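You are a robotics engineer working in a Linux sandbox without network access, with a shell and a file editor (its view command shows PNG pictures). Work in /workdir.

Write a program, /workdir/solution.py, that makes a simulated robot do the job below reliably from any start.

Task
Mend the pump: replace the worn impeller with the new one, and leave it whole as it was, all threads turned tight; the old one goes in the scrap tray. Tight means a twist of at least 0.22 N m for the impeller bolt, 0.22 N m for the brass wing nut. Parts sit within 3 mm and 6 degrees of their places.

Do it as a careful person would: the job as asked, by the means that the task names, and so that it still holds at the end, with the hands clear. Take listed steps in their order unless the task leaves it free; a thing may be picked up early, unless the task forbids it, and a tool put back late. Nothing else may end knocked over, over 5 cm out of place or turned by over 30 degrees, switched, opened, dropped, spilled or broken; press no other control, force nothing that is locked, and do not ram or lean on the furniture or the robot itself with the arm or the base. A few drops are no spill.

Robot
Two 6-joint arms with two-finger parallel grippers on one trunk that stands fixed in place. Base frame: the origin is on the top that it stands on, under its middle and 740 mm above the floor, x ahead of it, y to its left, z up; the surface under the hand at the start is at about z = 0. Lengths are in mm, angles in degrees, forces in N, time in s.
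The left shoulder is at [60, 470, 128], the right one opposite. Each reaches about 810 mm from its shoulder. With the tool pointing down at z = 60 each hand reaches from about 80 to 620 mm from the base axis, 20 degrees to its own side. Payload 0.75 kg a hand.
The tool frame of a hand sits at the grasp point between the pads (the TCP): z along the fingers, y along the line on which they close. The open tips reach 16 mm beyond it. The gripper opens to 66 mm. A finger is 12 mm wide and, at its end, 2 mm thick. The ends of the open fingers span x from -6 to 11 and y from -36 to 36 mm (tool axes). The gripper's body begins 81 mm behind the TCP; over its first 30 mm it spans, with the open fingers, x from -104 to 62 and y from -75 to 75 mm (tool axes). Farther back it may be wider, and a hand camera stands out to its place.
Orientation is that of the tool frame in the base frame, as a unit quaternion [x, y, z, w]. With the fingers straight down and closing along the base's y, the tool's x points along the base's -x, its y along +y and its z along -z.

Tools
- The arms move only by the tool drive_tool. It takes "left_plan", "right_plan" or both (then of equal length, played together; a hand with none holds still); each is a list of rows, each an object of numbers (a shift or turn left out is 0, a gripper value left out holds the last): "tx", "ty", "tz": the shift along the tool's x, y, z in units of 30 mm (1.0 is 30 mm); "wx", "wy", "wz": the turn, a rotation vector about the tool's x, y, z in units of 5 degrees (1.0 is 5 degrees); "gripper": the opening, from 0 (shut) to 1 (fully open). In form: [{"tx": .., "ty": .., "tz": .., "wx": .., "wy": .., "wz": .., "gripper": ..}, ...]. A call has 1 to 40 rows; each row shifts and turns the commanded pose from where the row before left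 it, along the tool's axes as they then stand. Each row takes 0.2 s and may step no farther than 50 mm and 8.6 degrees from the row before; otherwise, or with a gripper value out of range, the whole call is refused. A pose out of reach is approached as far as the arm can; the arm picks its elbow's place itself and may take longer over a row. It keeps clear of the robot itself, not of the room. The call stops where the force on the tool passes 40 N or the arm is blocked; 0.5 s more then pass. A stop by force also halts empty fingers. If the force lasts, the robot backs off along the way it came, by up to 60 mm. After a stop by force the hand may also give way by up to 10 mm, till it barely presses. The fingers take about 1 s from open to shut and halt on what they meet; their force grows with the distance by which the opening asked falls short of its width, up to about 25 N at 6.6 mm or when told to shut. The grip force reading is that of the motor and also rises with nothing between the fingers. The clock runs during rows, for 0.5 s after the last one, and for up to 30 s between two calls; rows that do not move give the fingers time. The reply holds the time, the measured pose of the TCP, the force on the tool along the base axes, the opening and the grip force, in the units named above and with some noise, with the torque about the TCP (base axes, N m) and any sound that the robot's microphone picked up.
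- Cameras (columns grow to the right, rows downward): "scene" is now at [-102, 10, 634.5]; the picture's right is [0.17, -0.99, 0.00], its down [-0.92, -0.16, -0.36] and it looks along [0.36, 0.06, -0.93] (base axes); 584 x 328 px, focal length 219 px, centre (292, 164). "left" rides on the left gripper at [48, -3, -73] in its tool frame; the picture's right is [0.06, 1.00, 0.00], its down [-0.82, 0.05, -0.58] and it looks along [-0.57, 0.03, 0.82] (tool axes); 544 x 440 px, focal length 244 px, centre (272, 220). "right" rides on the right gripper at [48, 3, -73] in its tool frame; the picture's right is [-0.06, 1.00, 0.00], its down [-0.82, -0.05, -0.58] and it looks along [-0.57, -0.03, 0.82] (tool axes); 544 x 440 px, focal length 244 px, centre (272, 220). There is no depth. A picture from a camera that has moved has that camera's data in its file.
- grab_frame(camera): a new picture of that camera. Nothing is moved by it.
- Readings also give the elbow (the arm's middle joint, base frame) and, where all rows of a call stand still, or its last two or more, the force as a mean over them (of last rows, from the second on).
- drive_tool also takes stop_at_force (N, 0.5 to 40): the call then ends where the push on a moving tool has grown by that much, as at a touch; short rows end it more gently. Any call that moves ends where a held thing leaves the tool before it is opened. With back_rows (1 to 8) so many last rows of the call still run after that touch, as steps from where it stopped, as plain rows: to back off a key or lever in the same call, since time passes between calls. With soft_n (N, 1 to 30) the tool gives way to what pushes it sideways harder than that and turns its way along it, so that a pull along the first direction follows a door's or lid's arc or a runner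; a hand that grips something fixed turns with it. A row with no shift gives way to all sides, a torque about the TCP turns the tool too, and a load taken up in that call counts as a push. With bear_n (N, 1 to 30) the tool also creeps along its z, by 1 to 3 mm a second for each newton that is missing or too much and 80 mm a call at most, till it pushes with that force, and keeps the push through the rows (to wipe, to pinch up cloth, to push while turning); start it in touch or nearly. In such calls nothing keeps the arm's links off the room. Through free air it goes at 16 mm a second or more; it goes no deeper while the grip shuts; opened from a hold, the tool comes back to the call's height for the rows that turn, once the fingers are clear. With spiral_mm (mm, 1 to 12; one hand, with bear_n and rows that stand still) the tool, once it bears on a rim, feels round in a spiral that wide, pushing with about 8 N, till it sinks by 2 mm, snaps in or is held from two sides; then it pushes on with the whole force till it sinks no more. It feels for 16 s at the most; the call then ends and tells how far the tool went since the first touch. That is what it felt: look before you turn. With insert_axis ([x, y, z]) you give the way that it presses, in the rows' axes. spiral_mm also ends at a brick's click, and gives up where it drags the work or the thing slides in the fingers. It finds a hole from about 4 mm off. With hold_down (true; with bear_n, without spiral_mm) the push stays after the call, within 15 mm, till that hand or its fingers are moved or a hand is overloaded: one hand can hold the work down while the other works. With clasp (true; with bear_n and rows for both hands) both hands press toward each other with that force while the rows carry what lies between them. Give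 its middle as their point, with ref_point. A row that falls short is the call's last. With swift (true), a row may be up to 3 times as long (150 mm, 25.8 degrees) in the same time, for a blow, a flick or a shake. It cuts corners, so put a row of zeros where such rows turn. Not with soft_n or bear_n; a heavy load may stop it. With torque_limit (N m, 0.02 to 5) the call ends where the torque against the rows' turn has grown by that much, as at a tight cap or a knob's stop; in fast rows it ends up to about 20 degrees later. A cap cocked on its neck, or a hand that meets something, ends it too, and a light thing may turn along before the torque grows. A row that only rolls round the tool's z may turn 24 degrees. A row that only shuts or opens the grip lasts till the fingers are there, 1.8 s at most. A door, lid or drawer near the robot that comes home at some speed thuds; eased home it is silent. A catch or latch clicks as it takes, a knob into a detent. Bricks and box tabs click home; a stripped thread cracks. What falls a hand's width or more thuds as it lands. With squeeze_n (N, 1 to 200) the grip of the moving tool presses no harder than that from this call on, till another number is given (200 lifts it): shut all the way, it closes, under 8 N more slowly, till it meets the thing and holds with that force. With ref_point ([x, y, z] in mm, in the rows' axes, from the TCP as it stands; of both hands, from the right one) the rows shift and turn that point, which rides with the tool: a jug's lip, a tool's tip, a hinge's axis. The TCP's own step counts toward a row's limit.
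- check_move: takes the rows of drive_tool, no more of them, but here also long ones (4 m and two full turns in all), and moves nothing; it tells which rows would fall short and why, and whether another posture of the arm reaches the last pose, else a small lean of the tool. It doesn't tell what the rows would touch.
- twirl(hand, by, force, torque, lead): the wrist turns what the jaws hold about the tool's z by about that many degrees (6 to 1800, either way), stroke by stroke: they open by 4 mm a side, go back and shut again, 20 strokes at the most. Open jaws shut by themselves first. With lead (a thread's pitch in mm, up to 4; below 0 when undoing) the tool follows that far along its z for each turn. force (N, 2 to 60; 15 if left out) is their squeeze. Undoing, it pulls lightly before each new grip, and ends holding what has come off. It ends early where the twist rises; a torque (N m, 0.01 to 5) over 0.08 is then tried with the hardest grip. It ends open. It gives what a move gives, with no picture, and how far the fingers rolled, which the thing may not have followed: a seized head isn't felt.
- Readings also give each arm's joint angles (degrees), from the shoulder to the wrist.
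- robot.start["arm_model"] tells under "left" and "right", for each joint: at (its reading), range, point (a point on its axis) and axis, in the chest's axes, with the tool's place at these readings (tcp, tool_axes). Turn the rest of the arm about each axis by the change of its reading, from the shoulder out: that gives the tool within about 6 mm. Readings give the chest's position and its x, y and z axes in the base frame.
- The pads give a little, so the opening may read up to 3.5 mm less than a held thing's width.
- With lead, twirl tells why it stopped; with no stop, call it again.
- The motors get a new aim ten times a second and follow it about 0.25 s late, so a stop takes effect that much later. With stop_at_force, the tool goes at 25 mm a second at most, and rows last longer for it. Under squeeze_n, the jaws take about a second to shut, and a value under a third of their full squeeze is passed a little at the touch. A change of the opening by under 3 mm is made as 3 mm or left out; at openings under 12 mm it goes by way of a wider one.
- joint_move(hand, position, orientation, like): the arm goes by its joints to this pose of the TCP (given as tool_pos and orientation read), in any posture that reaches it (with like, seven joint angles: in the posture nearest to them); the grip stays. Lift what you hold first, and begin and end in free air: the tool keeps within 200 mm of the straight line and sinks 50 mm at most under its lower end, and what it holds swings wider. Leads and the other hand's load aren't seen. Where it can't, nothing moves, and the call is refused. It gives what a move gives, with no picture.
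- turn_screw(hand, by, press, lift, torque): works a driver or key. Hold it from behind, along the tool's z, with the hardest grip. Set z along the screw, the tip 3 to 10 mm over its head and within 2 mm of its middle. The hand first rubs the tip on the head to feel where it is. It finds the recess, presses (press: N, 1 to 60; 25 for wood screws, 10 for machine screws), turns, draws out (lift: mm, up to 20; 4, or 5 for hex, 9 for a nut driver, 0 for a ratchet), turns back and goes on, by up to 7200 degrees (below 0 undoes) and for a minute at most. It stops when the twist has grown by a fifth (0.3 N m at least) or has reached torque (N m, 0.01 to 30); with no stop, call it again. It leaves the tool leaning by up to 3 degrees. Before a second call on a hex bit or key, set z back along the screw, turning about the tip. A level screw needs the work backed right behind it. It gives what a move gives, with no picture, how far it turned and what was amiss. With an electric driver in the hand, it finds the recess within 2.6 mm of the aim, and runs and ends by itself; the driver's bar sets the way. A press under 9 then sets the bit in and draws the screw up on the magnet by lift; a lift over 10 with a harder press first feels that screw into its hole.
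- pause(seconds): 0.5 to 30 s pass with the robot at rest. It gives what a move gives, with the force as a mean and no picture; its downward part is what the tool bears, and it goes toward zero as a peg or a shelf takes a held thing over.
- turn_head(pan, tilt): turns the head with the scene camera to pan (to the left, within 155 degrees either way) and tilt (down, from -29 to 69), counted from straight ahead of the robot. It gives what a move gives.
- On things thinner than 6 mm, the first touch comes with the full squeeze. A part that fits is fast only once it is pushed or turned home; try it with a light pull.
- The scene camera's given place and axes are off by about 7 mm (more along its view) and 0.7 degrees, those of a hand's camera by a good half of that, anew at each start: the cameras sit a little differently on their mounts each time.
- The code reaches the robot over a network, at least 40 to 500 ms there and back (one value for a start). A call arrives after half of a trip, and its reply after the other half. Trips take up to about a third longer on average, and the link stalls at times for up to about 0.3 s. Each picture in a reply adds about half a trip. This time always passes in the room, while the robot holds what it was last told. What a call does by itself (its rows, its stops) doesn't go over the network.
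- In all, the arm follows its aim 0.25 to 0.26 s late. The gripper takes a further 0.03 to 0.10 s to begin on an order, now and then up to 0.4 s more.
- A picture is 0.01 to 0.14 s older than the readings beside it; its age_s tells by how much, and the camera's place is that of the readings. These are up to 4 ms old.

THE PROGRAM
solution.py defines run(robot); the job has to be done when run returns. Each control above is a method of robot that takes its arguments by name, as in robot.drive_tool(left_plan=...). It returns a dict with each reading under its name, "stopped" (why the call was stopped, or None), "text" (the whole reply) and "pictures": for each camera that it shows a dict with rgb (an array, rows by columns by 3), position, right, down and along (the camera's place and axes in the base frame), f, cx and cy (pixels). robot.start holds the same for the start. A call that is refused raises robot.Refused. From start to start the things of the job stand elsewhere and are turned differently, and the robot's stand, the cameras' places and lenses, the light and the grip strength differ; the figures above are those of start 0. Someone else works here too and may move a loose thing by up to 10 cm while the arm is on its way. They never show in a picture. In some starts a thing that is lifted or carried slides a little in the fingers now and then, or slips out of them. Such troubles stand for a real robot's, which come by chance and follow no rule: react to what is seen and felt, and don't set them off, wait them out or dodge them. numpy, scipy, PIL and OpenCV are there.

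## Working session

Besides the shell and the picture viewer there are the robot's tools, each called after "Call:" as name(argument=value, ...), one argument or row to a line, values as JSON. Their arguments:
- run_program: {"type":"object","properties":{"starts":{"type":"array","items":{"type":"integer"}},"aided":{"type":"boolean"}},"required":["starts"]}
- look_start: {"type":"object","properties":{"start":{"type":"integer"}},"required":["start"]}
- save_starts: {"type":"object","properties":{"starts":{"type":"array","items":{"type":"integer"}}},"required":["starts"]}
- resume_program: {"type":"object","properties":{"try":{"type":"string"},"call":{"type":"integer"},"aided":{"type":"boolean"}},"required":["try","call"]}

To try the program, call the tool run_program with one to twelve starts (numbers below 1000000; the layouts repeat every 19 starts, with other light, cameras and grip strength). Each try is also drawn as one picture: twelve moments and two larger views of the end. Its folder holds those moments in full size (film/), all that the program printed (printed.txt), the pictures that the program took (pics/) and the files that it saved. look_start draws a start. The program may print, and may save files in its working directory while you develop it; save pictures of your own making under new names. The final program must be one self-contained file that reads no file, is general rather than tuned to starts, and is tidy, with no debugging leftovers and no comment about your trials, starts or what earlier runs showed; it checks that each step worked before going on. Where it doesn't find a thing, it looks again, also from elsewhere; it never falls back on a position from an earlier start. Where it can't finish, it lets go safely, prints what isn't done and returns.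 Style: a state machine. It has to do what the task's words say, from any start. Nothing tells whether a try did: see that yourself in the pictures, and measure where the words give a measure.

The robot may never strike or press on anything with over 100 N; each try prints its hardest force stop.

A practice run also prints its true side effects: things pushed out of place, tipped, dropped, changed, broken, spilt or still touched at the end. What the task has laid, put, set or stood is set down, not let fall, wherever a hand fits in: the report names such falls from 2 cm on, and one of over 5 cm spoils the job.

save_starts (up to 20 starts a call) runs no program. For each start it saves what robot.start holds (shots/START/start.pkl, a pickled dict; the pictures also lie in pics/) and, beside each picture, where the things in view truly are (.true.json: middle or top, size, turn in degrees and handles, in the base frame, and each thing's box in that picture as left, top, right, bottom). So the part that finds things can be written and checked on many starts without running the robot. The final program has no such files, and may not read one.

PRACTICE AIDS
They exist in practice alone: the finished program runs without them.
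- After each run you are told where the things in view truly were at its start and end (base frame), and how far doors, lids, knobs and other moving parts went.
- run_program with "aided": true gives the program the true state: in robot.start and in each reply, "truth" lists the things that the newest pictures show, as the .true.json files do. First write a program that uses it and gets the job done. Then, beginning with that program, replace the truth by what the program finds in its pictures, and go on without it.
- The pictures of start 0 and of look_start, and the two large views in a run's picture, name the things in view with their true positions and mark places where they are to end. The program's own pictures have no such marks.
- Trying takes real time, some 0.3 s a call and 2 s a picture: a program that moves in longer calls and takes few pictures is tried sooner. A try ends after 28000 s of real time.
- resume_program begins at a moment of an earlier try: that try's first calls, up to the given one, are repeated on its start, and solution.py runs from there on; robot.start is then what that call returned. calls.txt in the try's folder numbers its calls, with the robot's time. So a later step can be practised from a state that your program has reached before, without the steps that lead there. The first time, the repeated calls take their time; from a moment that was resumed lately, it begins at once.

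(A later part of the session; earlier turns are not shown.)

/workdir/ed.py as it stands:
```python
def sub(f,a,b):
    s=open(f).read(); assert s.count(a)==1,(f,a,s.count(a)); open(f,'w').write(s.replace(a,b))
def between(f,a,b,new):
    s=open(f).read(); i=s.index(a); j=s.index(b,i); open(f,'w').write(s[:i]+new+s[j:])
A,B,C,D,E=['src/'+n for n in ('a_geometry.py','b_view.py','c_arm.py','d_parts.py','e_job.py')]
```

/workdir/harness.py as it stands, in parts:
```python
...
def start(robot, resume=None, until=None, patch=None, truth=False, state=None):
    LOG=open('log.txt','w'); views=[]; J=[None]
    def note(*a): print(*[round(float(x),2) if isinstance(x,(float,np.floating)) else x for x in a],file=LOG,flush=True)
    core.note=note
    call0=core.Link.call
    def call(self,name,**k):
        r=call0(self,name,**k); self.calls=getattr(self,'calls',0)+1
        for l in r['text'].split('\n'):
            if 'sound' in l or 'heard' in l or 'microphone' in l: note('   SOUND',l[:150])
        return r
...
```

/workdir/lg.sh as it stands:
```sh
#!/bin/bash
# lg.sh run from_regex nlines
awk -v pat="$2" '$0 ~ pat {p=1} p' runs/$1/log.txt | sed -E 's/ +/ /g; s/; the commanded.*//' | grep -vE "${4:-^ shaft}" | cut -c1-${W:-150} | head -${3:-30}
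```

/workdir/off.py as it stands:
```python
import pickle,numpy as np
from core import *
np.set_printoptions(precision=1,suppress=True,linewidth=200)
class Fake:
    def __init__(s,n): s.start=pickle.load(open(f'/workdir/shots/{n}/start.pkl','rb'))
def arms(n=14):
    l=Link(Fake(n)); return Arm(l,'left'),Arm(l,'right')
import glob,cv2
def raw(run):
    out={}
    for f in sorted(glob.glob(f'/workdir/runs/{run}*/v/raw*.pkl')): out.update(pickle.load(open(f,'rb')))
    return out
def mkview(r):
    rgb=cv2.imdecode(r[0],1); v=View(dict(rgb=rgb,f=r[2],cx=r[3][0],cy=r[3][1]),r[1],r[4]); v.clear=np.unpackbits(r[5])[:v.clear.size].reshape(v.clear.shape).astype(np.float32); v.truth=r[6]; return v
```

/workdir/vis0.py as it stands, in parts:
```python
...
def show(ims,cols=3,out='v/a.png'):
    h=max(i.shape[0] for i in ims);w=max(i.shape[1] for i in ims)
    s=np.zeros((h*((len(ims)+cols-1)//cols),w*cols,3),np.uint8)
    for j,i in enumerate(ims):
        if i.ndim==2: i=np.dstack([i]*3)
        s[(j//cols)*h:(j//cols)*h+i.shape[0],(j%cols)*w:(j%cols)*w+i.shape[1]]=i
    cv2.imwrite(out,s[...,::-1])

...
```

```bash
cd /workdir && sed -n 954,961p runs/058_start51/calls.txt | cut -c1-260; ./lg.sh 058_start51 "swing 77" 8; for f in runs/05[458]_start*/log.txt; do awk '/== (loosen|tighten)_bolt/{p=1} p&&/see hex key/{q=1;next} q&&/glide/{print; p=0;q=0}' $f | sed -E 's/.*\[([^]]*)\]\]/\1/' | awk -F, -v f=${f:5:11} '{printf "%s:%s,%s  ", f,$(NF-1),$NF}'; done | fold -w 200
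```

```text
954 1393.5 s drive_tool
955 1395.4 s drive_tool
956 1395.7 s grab_frame
957 1401.7 s drive_tool
958 1404.6 s drive_tool
959 1405.9 s drive_tool
960 1407.5 s drive_tool
961 1414.5 s drive_tool
 swing 77 [ 0.38 1.68 -0.5 ] 0.04 [ 0.8 3. 11.3] 
 swing 81 [ 0.42 1.77 -0.62] 0.04 [ 0.7 2.3 10.7] 
 swing 85 [-0.01 0.16 -2.67] 0.08 [ -5.3 -16.1 -4.3] 
 swing 89 [ 0.08 0.01 -2.57] 0.12 [ -6. -17.8 -3. ] 
 swing 93 [ 0.2 0.44 -2.6 ] 0.13 [ -6.9 -18.1 -4.1] 
 swing 97 [ 0.42 0.42 -2.47] 0.18 [ -6.3 -19. -2.9] 
 swing 101 [ 0.12 0.55 -2.47] 0.26 [ -5.9 -15.9 -3.9] 
 swing 105 [ 0.21 0.44 -2.41] 0.32 [ -8.3 -20.2 -3.5] 
054_start19: 0.9, -3.7  054_start20: 3.8, 0.0  054_start20: 10.3, -2.8  054_start21: 5.6, -0.7  054_start22: 2.8, 0.2  054_start22: 1.8, -0.7  054_start22: 1.8, -1.9  054_start23: 1.1, -2.3  054_start
23: 4.7, -1.6  054_start27: 4.8, -5.4  054_start27: 9.4, -3.1  054_start27: 7.8, -1.9  054_start28: 1.9, -0.8  054_start30: 1.3, -0.6  054_start30: 4.3, -0.1  054_start30:0.6,0.6  054_start31: 4.7, -0
.6  054_start32: 1.5, -3.3  054_start34: 4.2, -0.4  054_start35: 2.1, -2.7  054_start35: 0.8, -0.6  054_start35: 1.3, -0.0  055_start19: 2.5, -7.0  055_start19: -1.6, 2.8  055_start19:11.3, -11.2  055
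_start19: 2.6, 0.7  055_start21: 1.5, -0.1  055_start21: 8.3, 0.5  055_start22: 1.2, -3.7  055_start24: 2.9, -0.0  055_start24: 11.9, 0.6  055_start24: 1.0, -1.8  055_start25: 3.1, 0.1  055_start25: 3
.8, 0.5  055_start27: 4.0, 0.7  055_start27:15.8, -7.9  055_start28: 1.6, 0.3  055_start28: 3.6, 0.3  055_start28: 4.3, -1.5  055_start30: 1.4, -2.4  055_start30: 3.4, -0.0  055_start31: 1.0, -1.4  05
5_start31: 1.3, -1.5  055_start32:14.0, -4.8  055_start32: -2.7, 0.2  055_start34: 1.8, 0.3  055_start34: 3.4, -0.7  055_start35: 0.9, -0.0  055_start35: 2.9, -0.2  055_start35: 2.1, -1.4  058_start38
: 3.7, -4.2  058_start38: 2.3, -4.7  058_start38:5.6, -9.3  058_start39: -1.6, -0.3  058_start39:6.8, -3.0  058_start40: 0.8, -1.6  058_start40: 1.1, -2.4  058_start41: 0.8, 0.6  058_start41: 4.9, -1.
1  058_start44: 0.8, 0.0  058_start44: 0.9, -3.1  058_start44: 6.7, -0.0  058_start46: 3.2, -0.2  058_start46: 3.4, -3.4  058_start47: 0.7, -1.5  058_start48: 0.8, -1.5  058_start48: 5.4, 0.4  058_sta
rt48: 0.9, -2.3  058_start50: 1.2, -0.3  058_start50: 1.5, -0.5  058_start51: 4.3, -2.4  058_start51:8.0, -9.6  058_start51: 0.9, -0.3  058_start51: -1.2, 2.6  058_start51: -31.1, -37.7  058_start53: 
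0.8, -0.2  058_start53: 4.6, 0.7  058_start53: 1.8, -2.5  058_start55: 1.9, -0.9  
```

```bash
cd /workdir && cat t61.py; export OMP_NUM_THREADS=1; ls runs/058_start38/v | grep -E "^09[0-6]" | tr '\n' ' '
```

```text
from off import *
from vis0 import show
import sys
ims=[]
for run,k in [a.split(':') for a in sys.argv[1:]]:
    R=raw(run); ns=[n for n in sorted(R) if any('key' in t['name'] and t.get('foot_top_z',[0])[0]>120 and t['foot_top_z'][0]<150 and abs(t['centre'][1])<120 for t in R[n][6] or [])]
    for n in ns[3*int(k):3*int(k)+3]:
        im=cv2.imread(glob.glob(f'runs/{run}/v/{n:04d}.jpg')[0])[...,::-1]; rgb=cv2.imdecode(R[n][0],1)
        m=(im[...,1]>200)&(im[...,0]<90)&(im[...,2]>200); y,x=np.nonzero(m); c=[int(np.median(y))//2+8,int(np.median(x))//2]
        a=cv2.resize(rgb[c[0]-36:c[0]+36,c[1]-24:c[1]+24],None,fx=5,fy=5,interpolation=cv2.INTER_CUBIC)
        b=cv2.resize(im[2*c[0]-72:2*c[0]+72,2*c[1]-48:2*c[1]+48],(240,360),interpolation=cv2.INTER_CUBIC)
        ims+= [a[::-1,::-1],b[::-1,::-1]]
show(ims,6)
0905.jpg 0913.jpg 0915.jpg 0917.jpg 0935.jpg 0941.jpg 0943.jpg 0945.jpg 0955.jpg 0957.jpg 0959.jpg 
```

```bash
cd /workdir && export OMP_NUM_THREADS=1 && python3 t61.py 058_start38:1 058_start38:2 058_start38:3 2>&1 | tail -3; python3 - <<'E'
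from off import *
R=raw('058_start38')
for n in (913,941,955):
    print(n,[(t['centre'],t.get('foot_top_z'),t['tilt']) for t in R[n][6] if 'key' in t['name'] or 'bolt' in t['name']])
E
W=170 ./lg.sh 058_start38 "== tighten_bolt" 30 "^ (see|glide|best)" | grep -E "shaft|sight"
```

```text
913 [([140.0, 100.0, 120.0], [109.0, 131.0], 0), ([140.0, 102.0, 209.0], [151.0, 268.0], 1)]
941 [([140.0, 100.0, 120.0], [109.0, 131.0], 0), ([140.0, 106.0, 195.0], [137.0, 253.0], 1)]
955 [([140.0, 100.0, 120.0], [109.0, 131.0], 0), ([141.0, 100.0, 189.0], [131.0, 247.0], 1)]
 shaft 0.86 1.0
 shaft 0.78 0.33
 sight [ 0.48 2.53 19.06] d [-0.12 1.71 -4.51 -0.6 -1.01 -0. ] 0.83 [-113, -43]
 shaft 0.85 1.0
 shaft 0.71 0.61
 sight [ 1.36 6.87 21.08] d [ 1.69 4.77 3.03 1.66 -2.12 -0. ] 1.43 [-113, -43]
 shaft 0.65 0.44
 sight [ 0.15 0.23 18.41] d [ 1.31 2.61 5.82 -0.08 -0.31 0. ] 1.11 [-113, -43]
```

View /workdir/v/a.png

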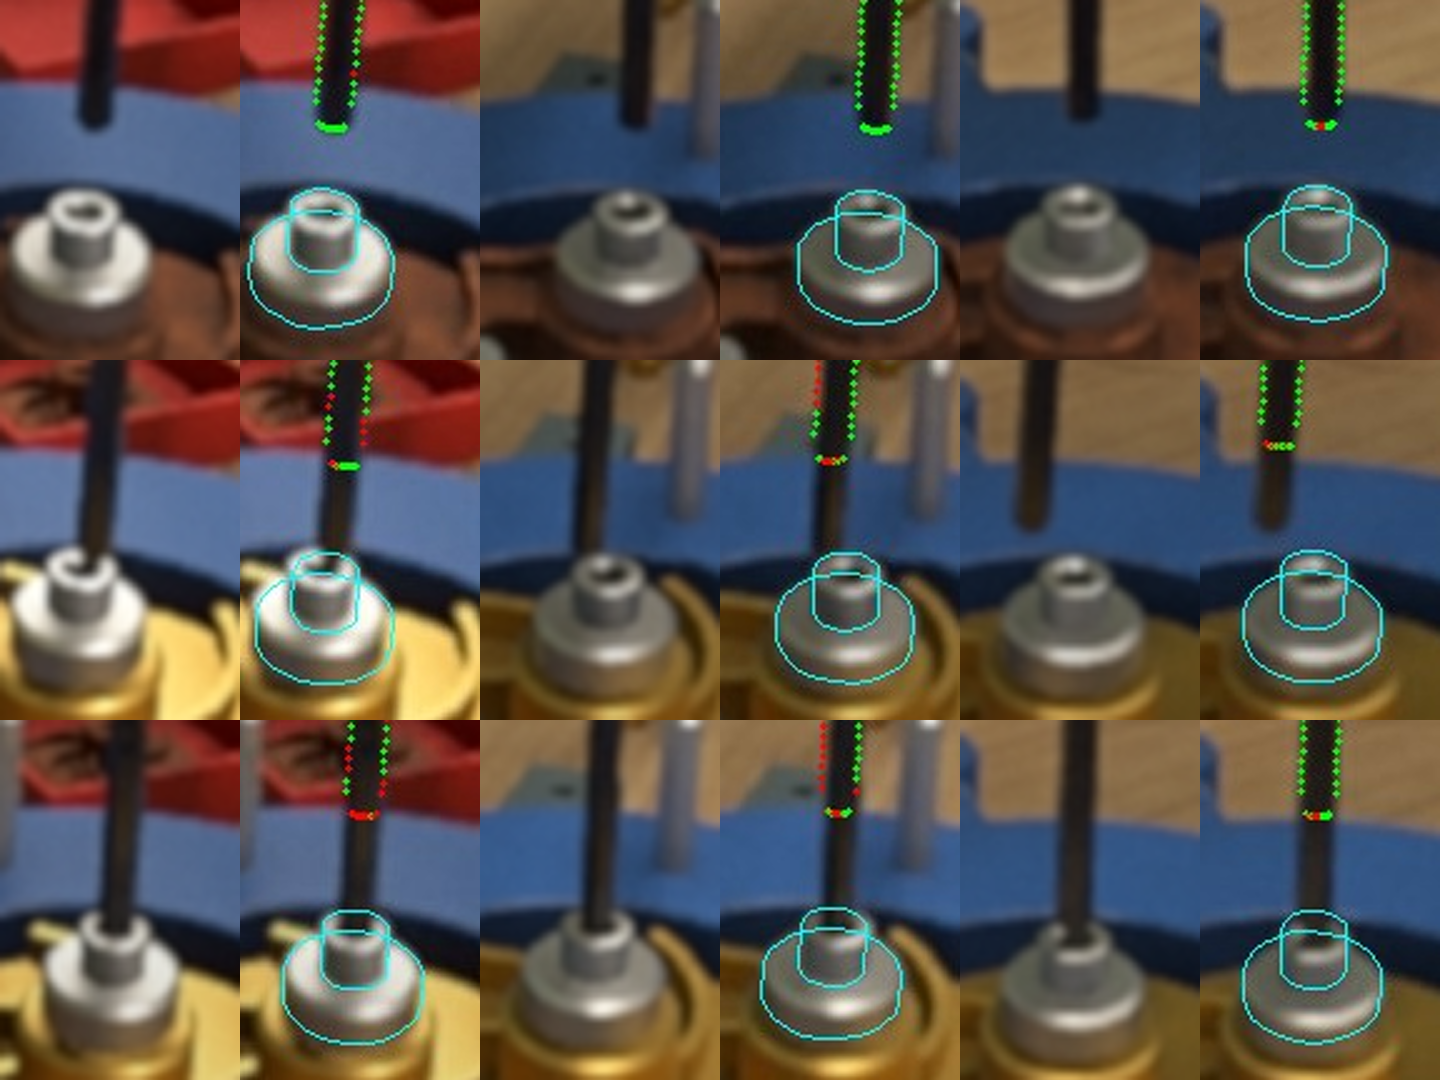

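```bash
cd /workdir && ./lg.sh 058_start53 "== start_bolt" 12; echo ...; ./lg.sh 058_start53 "== start_nut" 22; echo; ./lg.sh 058_start47 "== start_bolt" 26; echo; ./lg.sh 058_start55 "== scrap_worn" 44
```

```text
== start_bolt call 710 t 945.4
 see new impeller [190.85 0.55 102.58] 92 0.5 d [-0.25 -0.49 4.58] 1.69
 see impeller bolt [192.74 1.37 175.23] 46 1.2 d [ 0.11 0. -1.06] 1.35
 STOP stopped in row 1 (left hand): the force on the tool passed its limit at 40 N (the readings are from after the stop)
TROUBLE Trouble('stopped in row 1 (left hand): the force on the tool passed its limit at 40 N (the readings are from after the stop)
== start_bolt call 731 t 965.9
 glide 12 6.5 5.9 [[0.1, 0.1, 0.3, -0.1, 0.5], [0.3, 0.1, -0.0, 0.2, 0.0], [-11.3, -8.2, -3.8, -2.2, 1.4]]
 see new impeller [190.73 0.33 102.72] 92 0.7 d [-0.37 -0.71 4.72] 1.63
 see impeller bolt [192.12 0.46 178.16] 46 0.9 d [0.08 0.13 1.09] 1.34
 glide 25 4.6 9.7 [[-0.2, -0.0, -0.6, -0.6, -0.6], [-0.1, 0.0, -0.2, -0.2, -0.2], [0.7, 0.4, -0.6, -0.6, -0.6]]
== screw_bolt call 771 t 1006.5
 glide 4 5.4 5.5 [[-0.3, -0.7, -0.8, -0.5], [1.2, 1.3, 0.8, 0.9], [-2.1, -2.0, -1.3, 0.2]]
...
== start_nut call 1138 t 1487.4
 best -2.58 -90
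 see left wing nut [291.45 290.03 0.5 ] -90 0.0 d [ 0.3 0.33 -0.1 ] 1.33
 see left wing nut [291.11 289.68 1.14] -89 0.1 d [-0.34 -0.35 0.64] 1.33
 glide 12 6.1 7.6 [[0.3, -0.6, -1.1, -1.0, -1.1], [0.3, 0.1, 0.1, -0.1, -0.4], [4.5, 3.2, 2.3, 1.7, 0.6]]
 see left wing nut [292.75 290.33 2.23] -89 0.1 d [1.64 0.65 1.1 ] 1.33
 glide 11 8.9 10.6 [[-1.9, -1.2, -0.6, 0.2, 1.4], [-0.1, -0.3, -0.2, -0.1, -0.1], [-9.7, -7.9, -6.0, -3.0, -0.1]]
 see strainer [189.87 -0.26 144.22] 90 0.9 d [-1.23 -1.29 1.91] 1.68
 see left wing nut [201.34 74.03 186.77] 49 2.4 d [ 0.02 0.03 -0.19] 1.35
 stud [-0.45 0.98 0. ] 1.0 0.39
 SOUND heard: thud
 STOP stopped in row 1 (left hand): the held thing left the tool
TROUBLE Trouble('stopped in row 1 (left hand): the held thing left the tool
== start_nut call 1186 t 1537.3
 spot left wing nut [227.43 196.61 12. ] 0.38
 best -5.09 -131
 see left wing nut [226.09 201.24 -0.86] 53 0.1 d [-1.34 4.64 -0.86] 0.76
 spot left wing nut [229.33 201.04 12. ] 0.36
 see left wing nut [228.47 203.48 0.72] 27 0.1 d [-0.86 2.44 0.72] 0.78
TROUBLE Trouble('the left wing nut is not where it was expected')
== start_nut call 1197 t 1557.8
 spot left wing nut [227.58 196.65 12. ] 0.38

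== start_bolt call 733 t 1089.1
 see new impeller [190.75 52.08 101.76] 98 0.8 d [-0.62 0.31 3.76] 1.95
 see impeller bolt [192.6 52.71 173.1 ] 47 0.6 d [ 0.09 -0. -0.83] 1.36
 glide 21 5.4 15.2 [[0.1, 0.1, 0.5, 0.5, 0.5], [1.0, 1.0, 0.9, 0.9, 0.9], [0.5, -0.1, -1.0, -1.0, -1.1]]
== screw_bolt call 756 t 1114.3
 screw 12 -0.05 18.4 [ 0.21 -1.44 -1. ] 
 screw 11 -0.0 18.4 [ 0.31 -1.21 -0.78] 
 screw 10 -0.04 18.5 [ 0.31 -1.66 -0.04] 
 screw 9 -0.0 18.5 [ 0.21 -1.47 0.52] 
 screw 8 -0.0 18.5 [ 0.12 -1.58 0.84] 
 screw 7 -0.0 18.5 [ 0.44 -1.3 1.54] 
 screw 6 -0.03 18.5 [ 0.33 -1.2 1.82] 
 screw 5 -0.02 18.4 [ 0.12 -1.57 2.24] 
 screw 4 0.03 18.4 [-0.06 -1.68 2.81] 
 screw 3 -0.08 18.4 [-0.09 -1.79 3.75] 
 STOP stopped in row 23 (left hand): the torque grew by the amount asked
 screw 2 0.14 18.4 [ 0.31 -1.57 3.94] 
 STOP stopped in row 2 (left hand): the torque grew by the amount asked
 tight -0.1 17.9 178.92 
 tight -0.11 17.7 177.64 
 tight -0.16 17.3 174.82 
 tight 0.04 16.3 171.59 
 STOP stopped in row 1 (left hand): the held thing left the tool
TROUBLE Trouble('stopped in row 1 (left hand): the held thing left the tool
== screw_bolt call 811 t 1236.0
 glide 67 6.8 6.6 [[-288.3, -287.2, -286.9, -286.8, -285.3], [-0.0, 0.1, 0.2, 0.1, 0.3], [4.7, 3.0, 1.6, 0.8, 0.2]]

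== scrap_worn_impeller call 662 t 845.4
 best -1.27 45
 see worn impeller [ 123.44 -377.66 193. ] 34 2.2 d [-1.42 -0.78 0.87] 1.75
 see scrap tray [ 165.99 -326.57 3.99] 56 0.0 d [-9.69 -2. -0.01] 1.39
 best -6.82 -49
 see worn impeller [ 164.32 -322.87 55.3 ] -59 0.3 d [-0.25 0.14 0.21] 1.58
 glide 24 4.5 20.8 [[-0.8, -0.4, -0.3, 0.0, 0.0], [-0.4, -0.6, -0.4, -0.5, -0.6], [3.2, 2.3, 2.1, 1.8, 1.7]]
 see worn impeller [ 168.03 -328.04 4.13] -58 0.8 d [ 1.52 -1.1 -1.52] 2.04
 see scrap tray [ 159.8 -314.37 3.97] 57 0.0 d [-6.18 12.19 -0.02] 1.42
== seat_new_impeller call 694 t 883.0
 spot new impeller [ 110.63 -123.51 6. ] 1.0
 best -1.46 69
 see new impeller [ 107.33 -120.94 -0.25] 18 0.7 d [-3.29 2.57 -0.25] 2.02
 best -1.61 87
 see new impeller [ 107.24 -121.07 -0.43] 18 0.7 d [-0.09 -0.13 -0.18] 1.93
 see new impeller [ 107.33 -121.08 0.43] 18 0.6 d [ 0.09 -0.02 0.86] 1.78
 glide 14 6.4 15.1 [[0.2, 0.4, 0.4, 0.3, 0.6], [-0.8, 0.5, 0.5, 0.5, 0.4], [3.6, 2.0, 1.8, 1.5, 1.5]]
 see new impeller [ 107.27 -121.14 0.29] 20 0.8 d [-0.06 -0.06 -0.14] 1.71
 glide 9 12.0 11.5 [[-2.7, -1.5, -0.7, -0.4, -0.3], [-0.1, -0.2, -0.2, 0.2, 0.4], [-11.6, -8.2, -5.7, -2.6, 0.6]]
 best -17.19 98
 STOP stopped in row 4 (right hand): the held thing left the tool
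TROUBLE Trouble('stopped in row 4 (right hand): the held thing left the tool
== seat_new_impeller call 727 t 913.8
 spot new impeller [ 108.37 -124.02 6. ] 0.99
 spot new impeller [ 108.33 -123.94 6. ] 0.99
 best -3.23 90
 see new impeller [ 104.89 -120.73 -0.23] 25 0.6 d [-3.44 3.21 -0.23] 1.79
 see new impeller [ 104.92 -120.89 -0.33] 23 0.4 d [ 0.02 -0.16 -0.1 ] 1.64
 glide 12 5.75 14.1 [[0.2, -0.2, 0.1, 0.3, 0.8], [-0.1, -0.0, 0.1, 0.2, 0.3], [4.7, 4.2, 2.8, 2.4, 2.3]]
 see new impeller [ 105.36 -119.95 0.64] 25 0.9 d [0.45 0.94 0.98] 1.89
 glide 9 11.2 12.8 [[-1.8, -1.6, -0.3, -0.8, -1.1], [0.1, 0.4, 0.2, 0.7, 0.9], [-11.6, -9.1, -6.2, -2.5, 0.6]]
 best -17.7 98
 see new impeller [186.99 46.17 138.89] 29 0.5 d [0.04 0.02 0.23] 1.71
 glide 17 3.1 9.3 [[-0.1, -0.2, -0.1, 0.0, 0.2], [0.6, -0.0, -0.0, -0.0, 0.0], [18.5, 17.1, 17.1, 17.0, 16.9]]
TROUBLE Trouble('the new impeller stops 17 mm above its place')
== seat_new_impeller call 781 t 968.2
 glide 16 7.65 9.2 [[-1.0, -0.4, -0.1, -0.3, 0.3], [0.1, 0.2, 0.3, 0.1, 0.3], [-10.8, -7.0, -4.7, -2.0, 1.7]]
 best -15.58 98
 see new impeller [184.12 44.82 128.7 ] 29 2.0 d [-0.18 0.09 -3.63] 1.63
 glide 19 -1.2 14.3 [[0.3, 1.0, 1.6, 2.4, 2.5], [0.2, 0.5, 0.9, 1.2, 1.2], [13.4, 13.2, 12.9, 12.6, 12.5]]
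TROUBLE Trouble('the new impeller stops 13 mm above its place')
== seat_new_impeller call 818 t 1007.9
 glide 16 7.6 8.2 [[-0.6, 0.2, 0.1, -0.8, -0.3], [0.6, 0.7, 0.5, 0.8, 0.9], [-10.4, -5.7, -3.9, -2.8, 0.7]]
 best -11.18 99
```

```bash
cd /workdir && for s in 38 39 40 41 44 46 47 48 50 51 53 55; do echo -n "$s: "; awk '/== lift_worn/{p=1} /== scrap/{p=0} p' runs/058_start$s/log.txt | sed -E 's/ +/ /g' | awk '/best/{y=$3} /see/{n++; s[n]=$0} /glide/{g++; G[g]=$0} END{split(s[n-1],a,/[][]/); split(s[n],b,/[][]/); m=split(G[1],c,/[][, ]+/); printf "yaw %s | %s | %s | F %s z %s", y, a[2], b[2], c[5], c[m-1]}'; echo -n "  NEW "; awk '/== seat_new/{p=1} /== start_bolt/{p=0} p' runs/058_start$s/log.txt | sed -E 's/ +/ /g' | grep glide | sed -n '1p;3p' | awk '{m=split($0,c,/[][, ]+/); printf "(F %s/%s x %s y %s z %s) ", c[4],c[5],c[10],c[15],c[m-1]}'; echo; done; grep -h "^  tight" runs/05[58]_start*/log.txt | awk '$3>16.5{printf "%s ",$2}' | fold -w 200 | head -8
```

```text
38: yaw 99 | 136.99 95.79 100.26 | 136.66 95.79 100.21 | F 8.5 z 1.6  NEW (F 5.25/11.5 x 1.5 y 0.2 z 2.0) (F 3.55/9.9 x 0.6 y 0.1 z -0.4) 
39: yaw 99 | 134.25 97.69 99.62 | 134.43 97.73 98.97 | F 9.4 z 0.7  NEW (F 5.75/13.8 x 0.4 y 0.8 z 0.8) (F 3.4/11.3 x 1.4 y 0.3 z 0.0) 
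40: yaw 99 | 189.09 46.83 102.62 | 189.79 45.45 100.8  | F 4.9 z -0.5  NEW (F 5.5/12.9 x 0.6 y 0.2 z 1.0) (F 3.2/11.1 x 0.6 y 0.9 z -0.8) 
41: yaw 100 | 190.09 43.76 100.59 | 190.6 43.45 99.24 | F 4.4 z 0.6  NEW (F 6.8/12.7 x 1.4 y 0.3 z 2.4) (F 2.6/9.1 x 0.8 y 0.4 z 16.9) 
44: yaw 99 | 199.23 46.9 99.66 | 199.86 46.39 101.27 | F 10.5 z 0.6  NEW (F 6.5/13.5 x 0.7 y 0.1 z 1.0) (F 3.5/9.3 x 1.3 y 1.3 z 1.5) 
46: yaw 99 | 131.35 100.4 100.55 | 132.13 99.96 99.83 | F 10.2 z 1.7  NEW (F 5.5/10.1 x -0.4 y -0.1 z 1.9) (F 3.6/10.1 x 0.3 y 0.6 z -0.4) 
47: yaw 99 | 191.49 50.32 100.84 | 190.71 50.66 100.18 | F 8.5 z 1.3  NEW (F 5.15/12.4 x 1.1 y 0.1 z 3.1) (F 2.85/11.6 x -0.1 y -0.1 z -0.1) 
48: yaw 99 | 194.87 46.81 100.15 | 194.7 46.67 99.12 | F 4.9 z 0.7  NEW (F 6.4/14.5 x 1.0 y 0.6 z 1.8) (F 3.4/13.3 x 0.3 y 0.6 z -0.1) 
50: yaw 98 | 185.5 50.11 99.98 | 185.69 50.08 99.91 | F 11.1 z 1.8  NEW (F 5.8/12.4 x 0.7 y 0.2 z 3.3) (F 3.05/11.4 x 0.3 y 0.7 z -0.4) 
51: yaw 99 | 195.71 95.75 100.47 | 196.12 95.68 100.04 | F 8.1 z 0.8  NEW (F 6.4/11.2 x 0.7 y 0.2 z 0.4) (F 9.2/9.2 x 0.3 y -1.0 z -0.4) 
53: yaw 99 | 191.14 -0.44 100.78 | 191.91 -0.67 101.89 | F 10.9 z 1.5  NEW (F 6.7/14.9 x 0.9 y -0.4 z 3.1) (F 4.1/11.5 x 0.6 y 0.3 z -0.4) 
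55: yaw 98 | 184.93 47.78 100.45 | 185.19 48.33 100.42 | F 12.6 z 1.6  NEW (F 6.4/15.1 x 0.6 y 0.4 z 1.5) (F 5.75/14.1 x 0.8 y 0.3 z 2.3) 
-0.29 -0.23 -0.28 -0.26 -0.31 -0.2 -0.27 -0.25 -0.26 -0.22 -0.24 -0.26 -0.26 -0.32 -0.3 -0.31 -0.29 -0.23 -0.18 -0.19 -0.66 -0.7 -0.17 -0.28 -0.31 -0.27 -0.3 -0.29 -0.26 -0.22 -0.26 -0.26 -0.29 -0.23 
-0.32 -0.23 -0.1 -0.11 -0.16 -0.14 -0.2 -0.22 -0.3 -0.25 -0.26 -0.26 -0.23 -0.19 -0.17 
```

```bash
cd /workdir && export OMP_NUM_THREADS=1 && cat > vw.py <<'E'
"""vw.py run:n[:crop] ... -> v/a.png of overlays (rotated 180)"""
import sys,glob,cv2,numpy as np
from vis0 import show
ims=[]
for a in sys.argv[1:]:
    p=a.split(':'); fs=sorted(glob.glob(f'runs/{p[0]}/v/[0-9]*.jpg')); f=[f for f in fs if int(f[-8:-4])>=int(p[1])][0]; im=cv2.imread(f)[::-1,::-1,::-1]
    if len(p)>2: im=im[280:760,248:840]
    im=cv2.resize(im,(444,360),interpolation=cv2.INTER_AREA); cv2.putText(im,p[0][-2:]+':'+f[-8:-4],(4,16),0,.55,(255,255,255),2); ims.append(im)
show(ims,3)
E
ls runs/058_start55/v | grep -E "^0(6[3-9]|7|8[01])" | tr '\n' ' '; python3 vw.py 058_start55:648:c 058_start55:712:c 058_start55:745:c 058_start55:757:c 058_start55:795:c 058_start51:750:c
```

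```text
0648.jpg 0664.jpg 0666.jpg 0693.jpg 0698.jpg 0700.jpg 0702.jpg 0718.jpg 0739.jpg 0741.jpg 0755.jpg 0765.jpg 0800.jpg 
```

View /workdir/v/a.png

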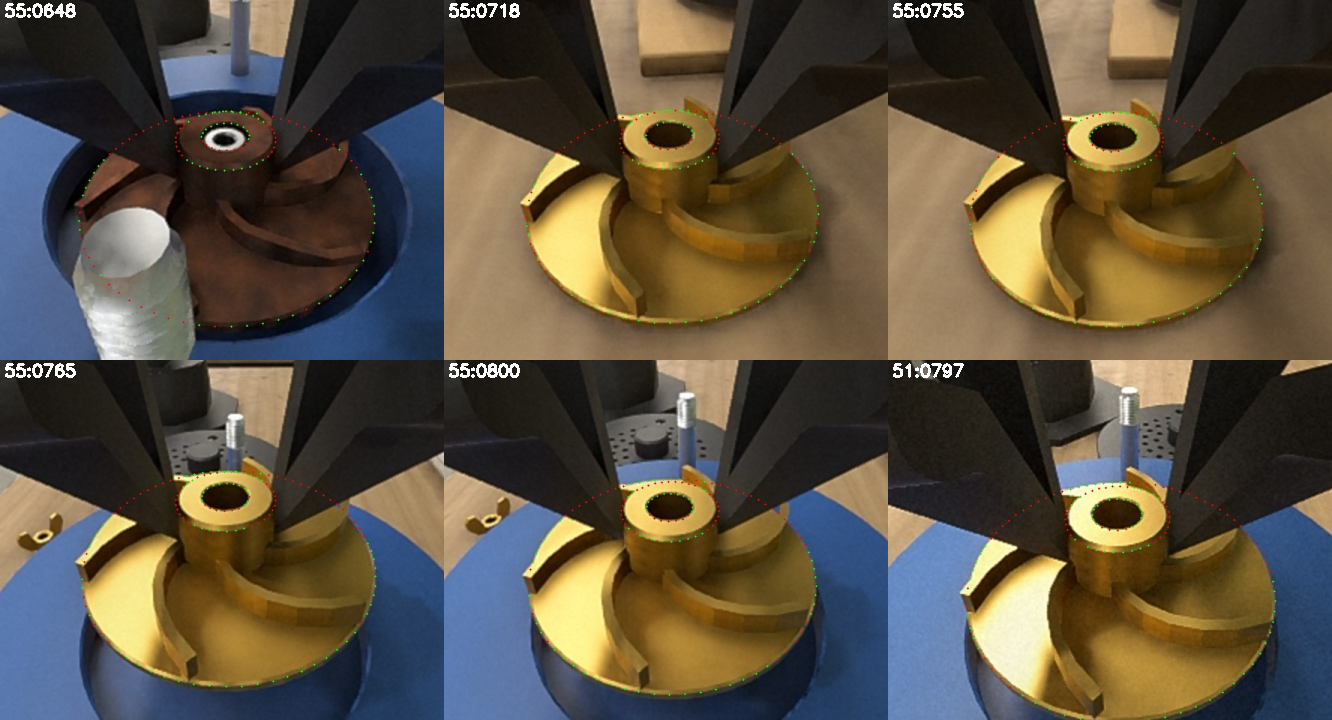

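```bash
cd /workdir && python3 - <<'E'
from ed import *
sub('harness.py',"        for l in r['text'].split('\\n'):","""        if name=='drive_tool':
            s='left' if 'left_plan' in k else 'right'; rows=k[s+'_plan']; g=lambda n:' '.join(f'{x:.1f}' for x in np.ravel(r[s+'_'+n]))
            print(self.calls,s[0],len(rows),'p',g('tool_pos'),'F',g('contact_force'),'M',' '.join(f'{x:.2f}' for x in r[s+'_ft_torque']),'o',g('opening'),g('grip_force'),'q',g('joint angles'),[l[:120] for l in r['text'].split('\\n') if 'reach' in l or 'short' in l] or '',file=TR,flush=True)
        for l in r['text'].split('\\n'):""")
sub('harness.py',"views=[]; J=[None]","TR=open('trace.txt','w'); views=[]; J=[None]")
E
for s in 38 44 46 39 50; do echo "-- $s"; grep -B4 -A1 "not where it was" runs/058_start$s/log.txt | sed -E 's/ +/ /g' | grep -vE "^(TROUBLE|--)" | cut -c1-110 | head -10; done; ./lg.sh 058_start48 "== return_key" 1;  grep -B3 -A1 "TROUBLE" runs/058_start48/log.txt | sed -E 's/ +/ /g' | cut -c1-140;  grep -B3 -A1 "TROUBLE.*tighten\|force on the tool" runs/058_start51/log.txt | sed -E 's/ +/ /g' | cut -c1-140 | tail -7
```

```text
-- 38
 glide 13 7.9 8.4 [[-0.2, 0.0, 0.2, -0.2, 0.5], [-0.4, -0.5, -0.2, -0.3, -0.4], [-9.1, -6.6, -4.3, -2.0, 1.2]]
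== park_strainer call 326 t 457.7
 best -2.67 -89
 see strainer [228.3 343.51 60.52] 90 1.0 d [-0.38 0.29 0.04] 0.89
== park_strainer call 328 t 461.8
 glide 15 10.5 11.0 [[0.1, 0.4, -0.6, 0.1, -0.0], [-0.1, -0.4, -0.5, -0.5, -0.4], [-11.2, -8.2, -4.5, -1.5, 1.
 best -2.67 -89
 see strainer [229.18 344.68 60.6 ] 89 0.1 d [-0.11 0.27 0.01] 0.89
== park_strainer call 346 t 485.6
-- 44
 glide 11 8.9 9.3 [[0.1, 0.1, -0.0, 0.0, 0.4], [0.3, 0.1, 0.1, 0.2, 0.4], [-9.5, -7.5, -5.0, -1.7, 1.0]]
== park_strainer call 310 t 448.0
 best -2.08 -90
 see strainer [234.3 268.77 61.13] 90 0.7 d [-0.13 0.36 0.26] 0.97
== park_strainer call 312 t 451.9
-- 46
 glide 19 5.9 20.5 [[0.5, 0.3, 0.5, 0.5, 0.5], [0.2, 0.2, 0.1, 0.2, 0.2], [4.0, 3.5, 2.7, 2.1, 2.0]]
 see left wing nut [160.72 306.49 1.77] -90 0.0 d [ 0.32 -1.15 -0.24] 1.34
== undo_nut call 154 t 270.6
 see strainer [133.45 101.62 143.28] 90 0.5 d [0.84 0.41 1.31] 0.99
== undo_nut call 157 t 277.1
 see strainer [133.41 101.35 143.39] 90 0.8 d [0.8 0.13 1.41] 0.99
== undo_nut call 165 t 295.1
 see strainer [ 16.48 269.8 41.24] 90 4.6 d [0.16 0.37 0.05] 1.69
 glide 7 8.8 10.2 [[-3.5, -4.4, -2.6, -0.3, -1.1], [0.0, 0.1, 0.3, 0.5, 0.4], [-9.9, -8.0, -5.3, -2.0, -0.1]]
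 best -1.32 -105
-- 39
== start_nut call 1255 t 2068.9
 best -1.06 28
 see right wing nut [ 221.19 -283.51 -1.98] 31 0.0 d [ 3.49 1.58 -3.07] 0.0
 spot right wing nut [ 216.89 -285.89 13.08] 0.0
== start_nut call 1258 t 2073.9
-- 50
 best -1.18 -121
 see left wing nut [ 21.44 191.96 -1.99] -119 0.0 d [-2.08 -3.8 -3.13] 0.0
 spot left wing nut [133.62 148.14 13.14] 0.15
 see left wing nut [135.9 143.33 -2.06] -46 0.1 d [ 2.28 -4.82 -3.2 ] 0.33
== start_nut call 1115 t 1361.0
== return_key call 440 t 705.8
 best -4.18 1
 shaft 0.48 1.0
 see hex key [ 258.62 -192.44 94.13] 0 1.5 d [ 1.78 -3.16 0.03] 0.96
TROUBLE Trouble('the hex key is not where it was expected')
== return_key call 442 t 711.9
--
 see hex key [ 261.26 -194.44 91.27] 0 2.7 d [ 1.63 -2.81 0.09] 1.07
 hole [ 3.06 2.02 30. 0. -0. 0. ] 0.62
 glide 12 3.9 10.5 [[0.9, 0.5, -0.4, -0.4, 0.2], [0.5, 0.1, -0.3, -0.3, -0.7], [10.2, 9.4, 7.6, 7.1, 7.1]]
TROUBLE Trouble('the key has come down beside its hole')
== return_key call 472 t 748.9
--
 shaft 0.83 1.0
 see hex key [ 259.84 -191.52 92.01] 0 2.0 d [3.29 0.02 0.04] 1.66
 hole [ 3.63 1.43 30. -0. -0. 0. ] 0.42
TROUBLE Trouble("the key's hole is not to be seen")
== return_key call 492 t 774.8
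--
 shaft 0.65 1.0
 see hex key [ 256.44 -196.31 96.64] 2 1.1 d [ 1.59 -2.45 0.02] 1.31
 hole [ 4.22 6.56 30. -0. -0. 0. ] 0.58
TROUBLE Trouble("the key's hole is not to be seen")
== return_key call 1082 t 1664.9
--
 swing 85 [ 0.95 1.52 -4.65] 0.55 [ 6.5 18.5 6.4] 
 swing 81 [ 2.52 2.12 -4.84] 0.62 [ 4.6 12.1 15.8] 
 swing 77 [ 1.04 0.82 -5.03] 0.69 [ -3.2 -16.1 -5.1] 
 STOP stopped in row 1 (right hand): the force on the tool passed its limit at 40 N (the readings are from after the stop); the commanded po
TROUBLE Trouble('stopped in row 1 (right hand): the force on the tool passed its limit at 40 N (the readings are from after the stop); the c
== tighten_bolt call 1031 t 1513.2
```

```bash
cd /workdir && export OMP_NUM_THREADS=1 && ./lg.sh 058_start46 "== seat_strainer" 16 | cut -c1-120; python3 vw.py 058_start38:327 058_start46:155 058_start48:444:c 058_start48:490:c 058_start39:1256 058_start50:1113
```

```text
== seat_strainer call 1000 t 1540.2
 best -0.13 -105
 see strainer [ 16.49 269.79 39.62] 90 4.8 d [-0.14 0.07 0.76] 2.04
 see strainer [ 16.32 269.43 41.18] 90 4.8 d [-0.17 -0.35 1.56] 1.82
 glide 12 5.8 6.6 [[0.2, 0.2, -0.0, -0.2, -0.1], [0.3, 0.3, 0.3, 0.2, 0.1], [4.3, 2.9, 2.5, 1.2, 0.1]]
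 see strainer [ 16.48 269.8 41.24] 90 4.6 d [0.16 0.37 0.05] 1.69
 glide 7 8.8 10.2 [[-3.5, -4.4, -2.6, -0.3, -1.1], [0.0, 0.1, 0.3, 0.5, 0.4], [-9.9, -8.0, -5.3, -2.0, -0.1]]
 best -1.32 -105
 see strainer [132.29 104.03 171.75] 90 0.5 d [-0.19 -0.26 -1.97] 0.65
TROUBLE Trouble('the strainer is not where it was expected')
== seat_strainer call 1026 t 1573.2
 glide 13 7.1 7.3 [[-0.6, -0.5, -0.4, -0.1, 0.0], [0.5, 0.5, 0.2, 0.0, 0.3], [-12.4, -9.9, -7.2, -3.8, -0.3]]
 best -1.32 -105
 see strainer [133.43 104.77 173.44] 90 4.1 d [-0.1 0.07 0.02] 1.36
 glide 30 3.65 18.1 [[0.8, 0.8, 0.7, 0.8, 0.7], [-0.2, -0.2, 0.1, 0.1, -0.0], [1.0, 0.6, -0.1, -0.1, -0.2]]
 see strainer [133.2 101.92 142.16] 89 0.4 d [ 0.03 0.04 -1.75] 1.89
```

View /workdir/v/a.png

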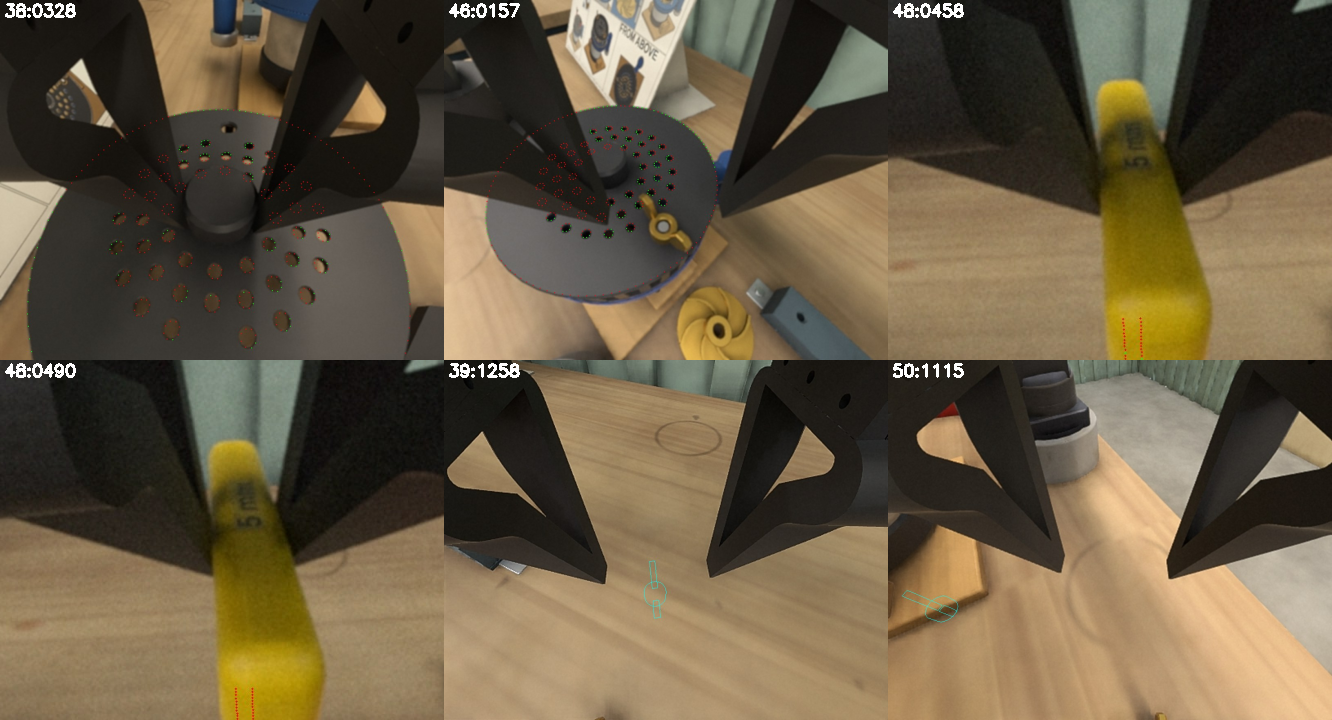

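```bash
cd /workdir && export OMP_NUM_THREADS=1 && grep -h parking runs/058_start*/log.txt | sed -E 's/ +/ /g' | awk 'NR%2==0' | cut -c1-100; ./lg.sh 058_start46 "== park_strainer" 5; cat > t81.py <<'E'
from off import *
from vis0 import show
R=raw('058_start46'); ks=[k for k in sorted(R) if mkview(R[k]).rgb.shape[0]!=440]; print(ks)
ims=[cv2.resize(mkview(R[k]).rgb[:,:400],(660,540)) for k in ks[2:3]]
k=[k for k in sorted(R) if k>1000][0]; ims.append(cv2.resize(mkview(R[k]).rgb[::-1,::-1],(660,540)))
for n in (458,490):
    im=cv2.imread(f'runs/058_start48/v/{n:04d}.jpg')[::-1,::-1,::-1]; ims.append(cv2.resize(im[700:880,380:710],(660,360),interpolation=cv2.INTER_CUBIC))
cv2.imwrite('v/a.png',np.vstack([np.hstack(ims[:2]),np.hstack(ims[2:])])[...,::-1])
E
python3 t81.py
```

```text
parking [232. 344. 0.] [ 16. 272. 0.] [ 212. -288. 0.]
parking [232. 352. 0.] [ 16. 280. 0.] [ 220. -288. 0.]
parking [152. 268. 0.] [284. 352. 0.] [ 308. -352. 0.]
parking [144. 264. 0.] [296. 296. 0.] [ 308. -360. 0.]
parking [236. 268. 0.] [ 68. 232. 0.] [ 348. -348. 0.]
parking [ 16. 272. 0.] [160. 308. 0.] [ 272. -284. 0.]
parking [156. 272. 0.] [ 28. 200. 0.] [ 44. -252. 0.]
parking [156. 268. 0.] [ 32. 192. 0.] [ 336. -356. 0.]
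parking [152. 272. 0.] [ 24. 196. 0.] [ 288. -348. 0.]
parking [232. 328. 0.] [ 44. 264. 0.] [ 356. -296. 0.]
parking [152. 220. 0.] [292. 288. 0.] [ 276. -408. 0.]
parking [144. 268. 0.] [ 20. 188. 0.] [ 28. -240. 0.]
== park_strainer call 314 t 535.2
 best -0.69 -90
 see strainer [ 14.92 275.37 60.27] 90 0.9 d [-0.24 -0.01 0.07] 1.32
 glide 14 5.4 20.7 [[-0.0, -0.1, -0.1, -0.3, -0.1], [0.3, 0.2, 0.2, -0.1, -0.2], [9.1, 7.8, 7.6, 6.9, 6.8]]
 see strainer [ 16.64 269.72 38.86] 90 4.9 d [ 0.81 -2.46 -1.98] 1.95
[6, 23, 24, 664]
```

View /workdir/v/a.png

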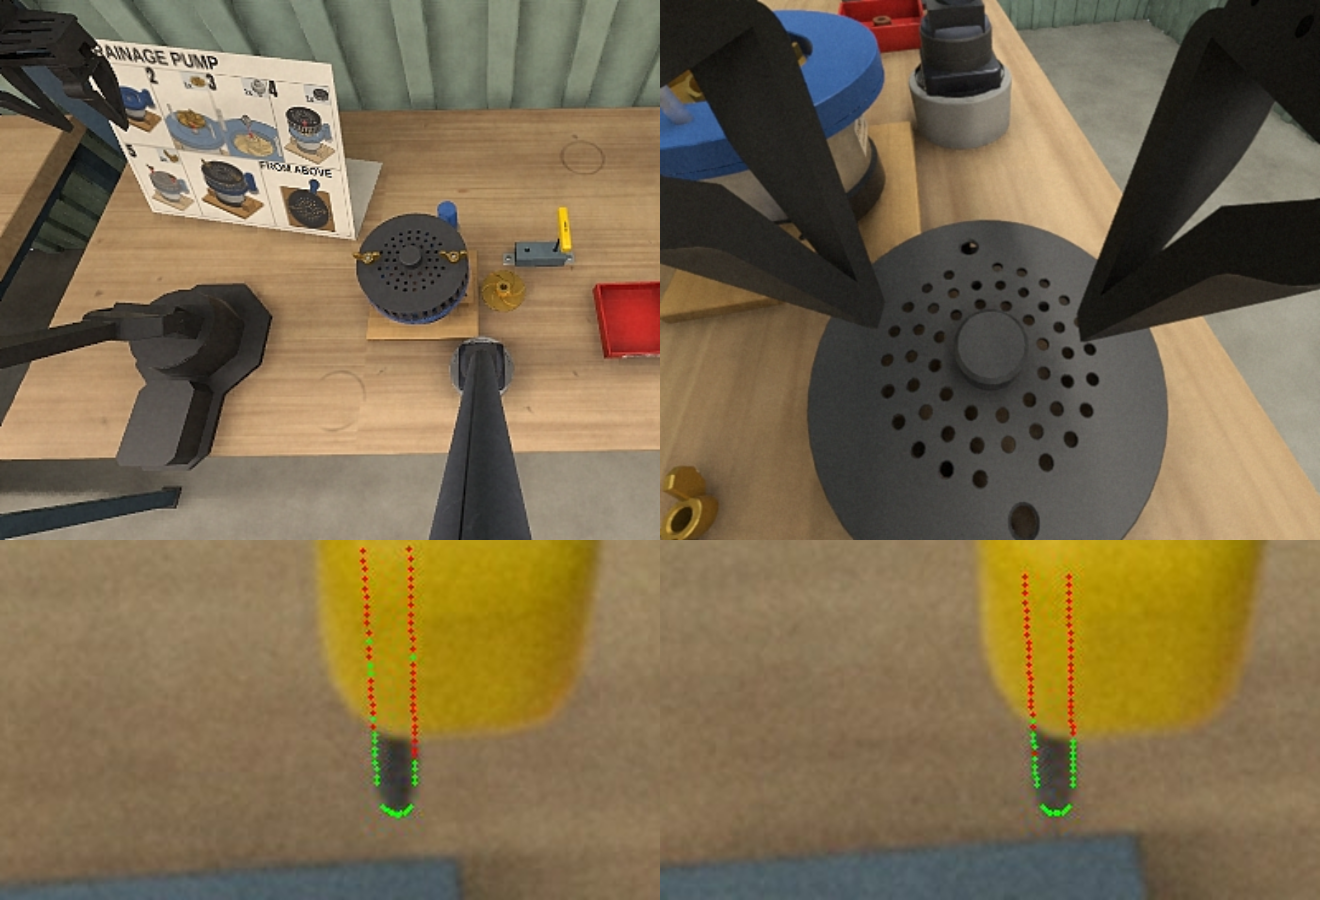

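```bash
cd /workdir && export OMP_NUM_THREADS=1 && cat > t82.py <<'E'
from off import *
R=raw('058_start46'); v=mkview(R[24])
for uv in ((223,205),(290,205),(290,155)):
    d=v.camera[:3,:3]@np.r_[(np.array(uv)-v.centre)/v.focal,1]; print(v.camera[:3,3]+d*(8-v.camera[2,3])/d[2]-[133,101,0])
ims=[]
for run,ns in (('058_start48',(444,474,492,1080)),('058_start40',(440,)),('058_start50',(420,))):
  R=raw(run); L=[l for l in open(f'runs/{run}/log.txt')]
  fs=[int(f[-8:-4]) for f in sorted(glob.glob(f'runs/{run}/v/[0-9]*.jpg'))]
  cps=[int(f.split('/cp')[1][:4]) for f in sorted(glob.glob(f'runs/{run}/cp*return_key*'))]
  for c in (cps[1:5] if '48' in run else cps[:1]):
    n=[k for k in fs if k>c][1]; im=cv2.imread(f'runs/{run}/v/{n:04d}.jpg')[::-1,::-1,::-1]; rgb=cv2.resize(cv2.imdecode(R[n][0],1),None,fx=2,fy=2,interpolation=cv2.INTER_CUBIC)[::-1,::-1]
    ims.append(np.vstack([cv2.resize(i[720:880,440:700],(390,240),interpolation=cv2.INTER_CUBIC) for i in (rgb,im)]))
from vis0 import show; show(ims,3)
E
python3 t82.py; grep -h "  hole" runs/05[58]_start*/log.txt | awk '{printf "%s ",$NF}'
```

```text
[-77.8  93.    8. ]
[-78. -94.   8.]
[ 77.5 -93.5   8. ]
1.0 1.0 1.0 1.0 1.0 1.0 1.0 1.0 1.0 1.0 1.0 1.0 1.0 1.0 1.0 1.0 1.0 1.0 1.0 1.0 1.0 0.96 1.0 1.0 1.0 0.96 1.0 1.0 1.0 0.96 1.0 1.0 1.0 1.0 0.62 0.42 0.88 0.58 0.92 1.0 1.0 1.0 1.0 1.0 1.0 
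```

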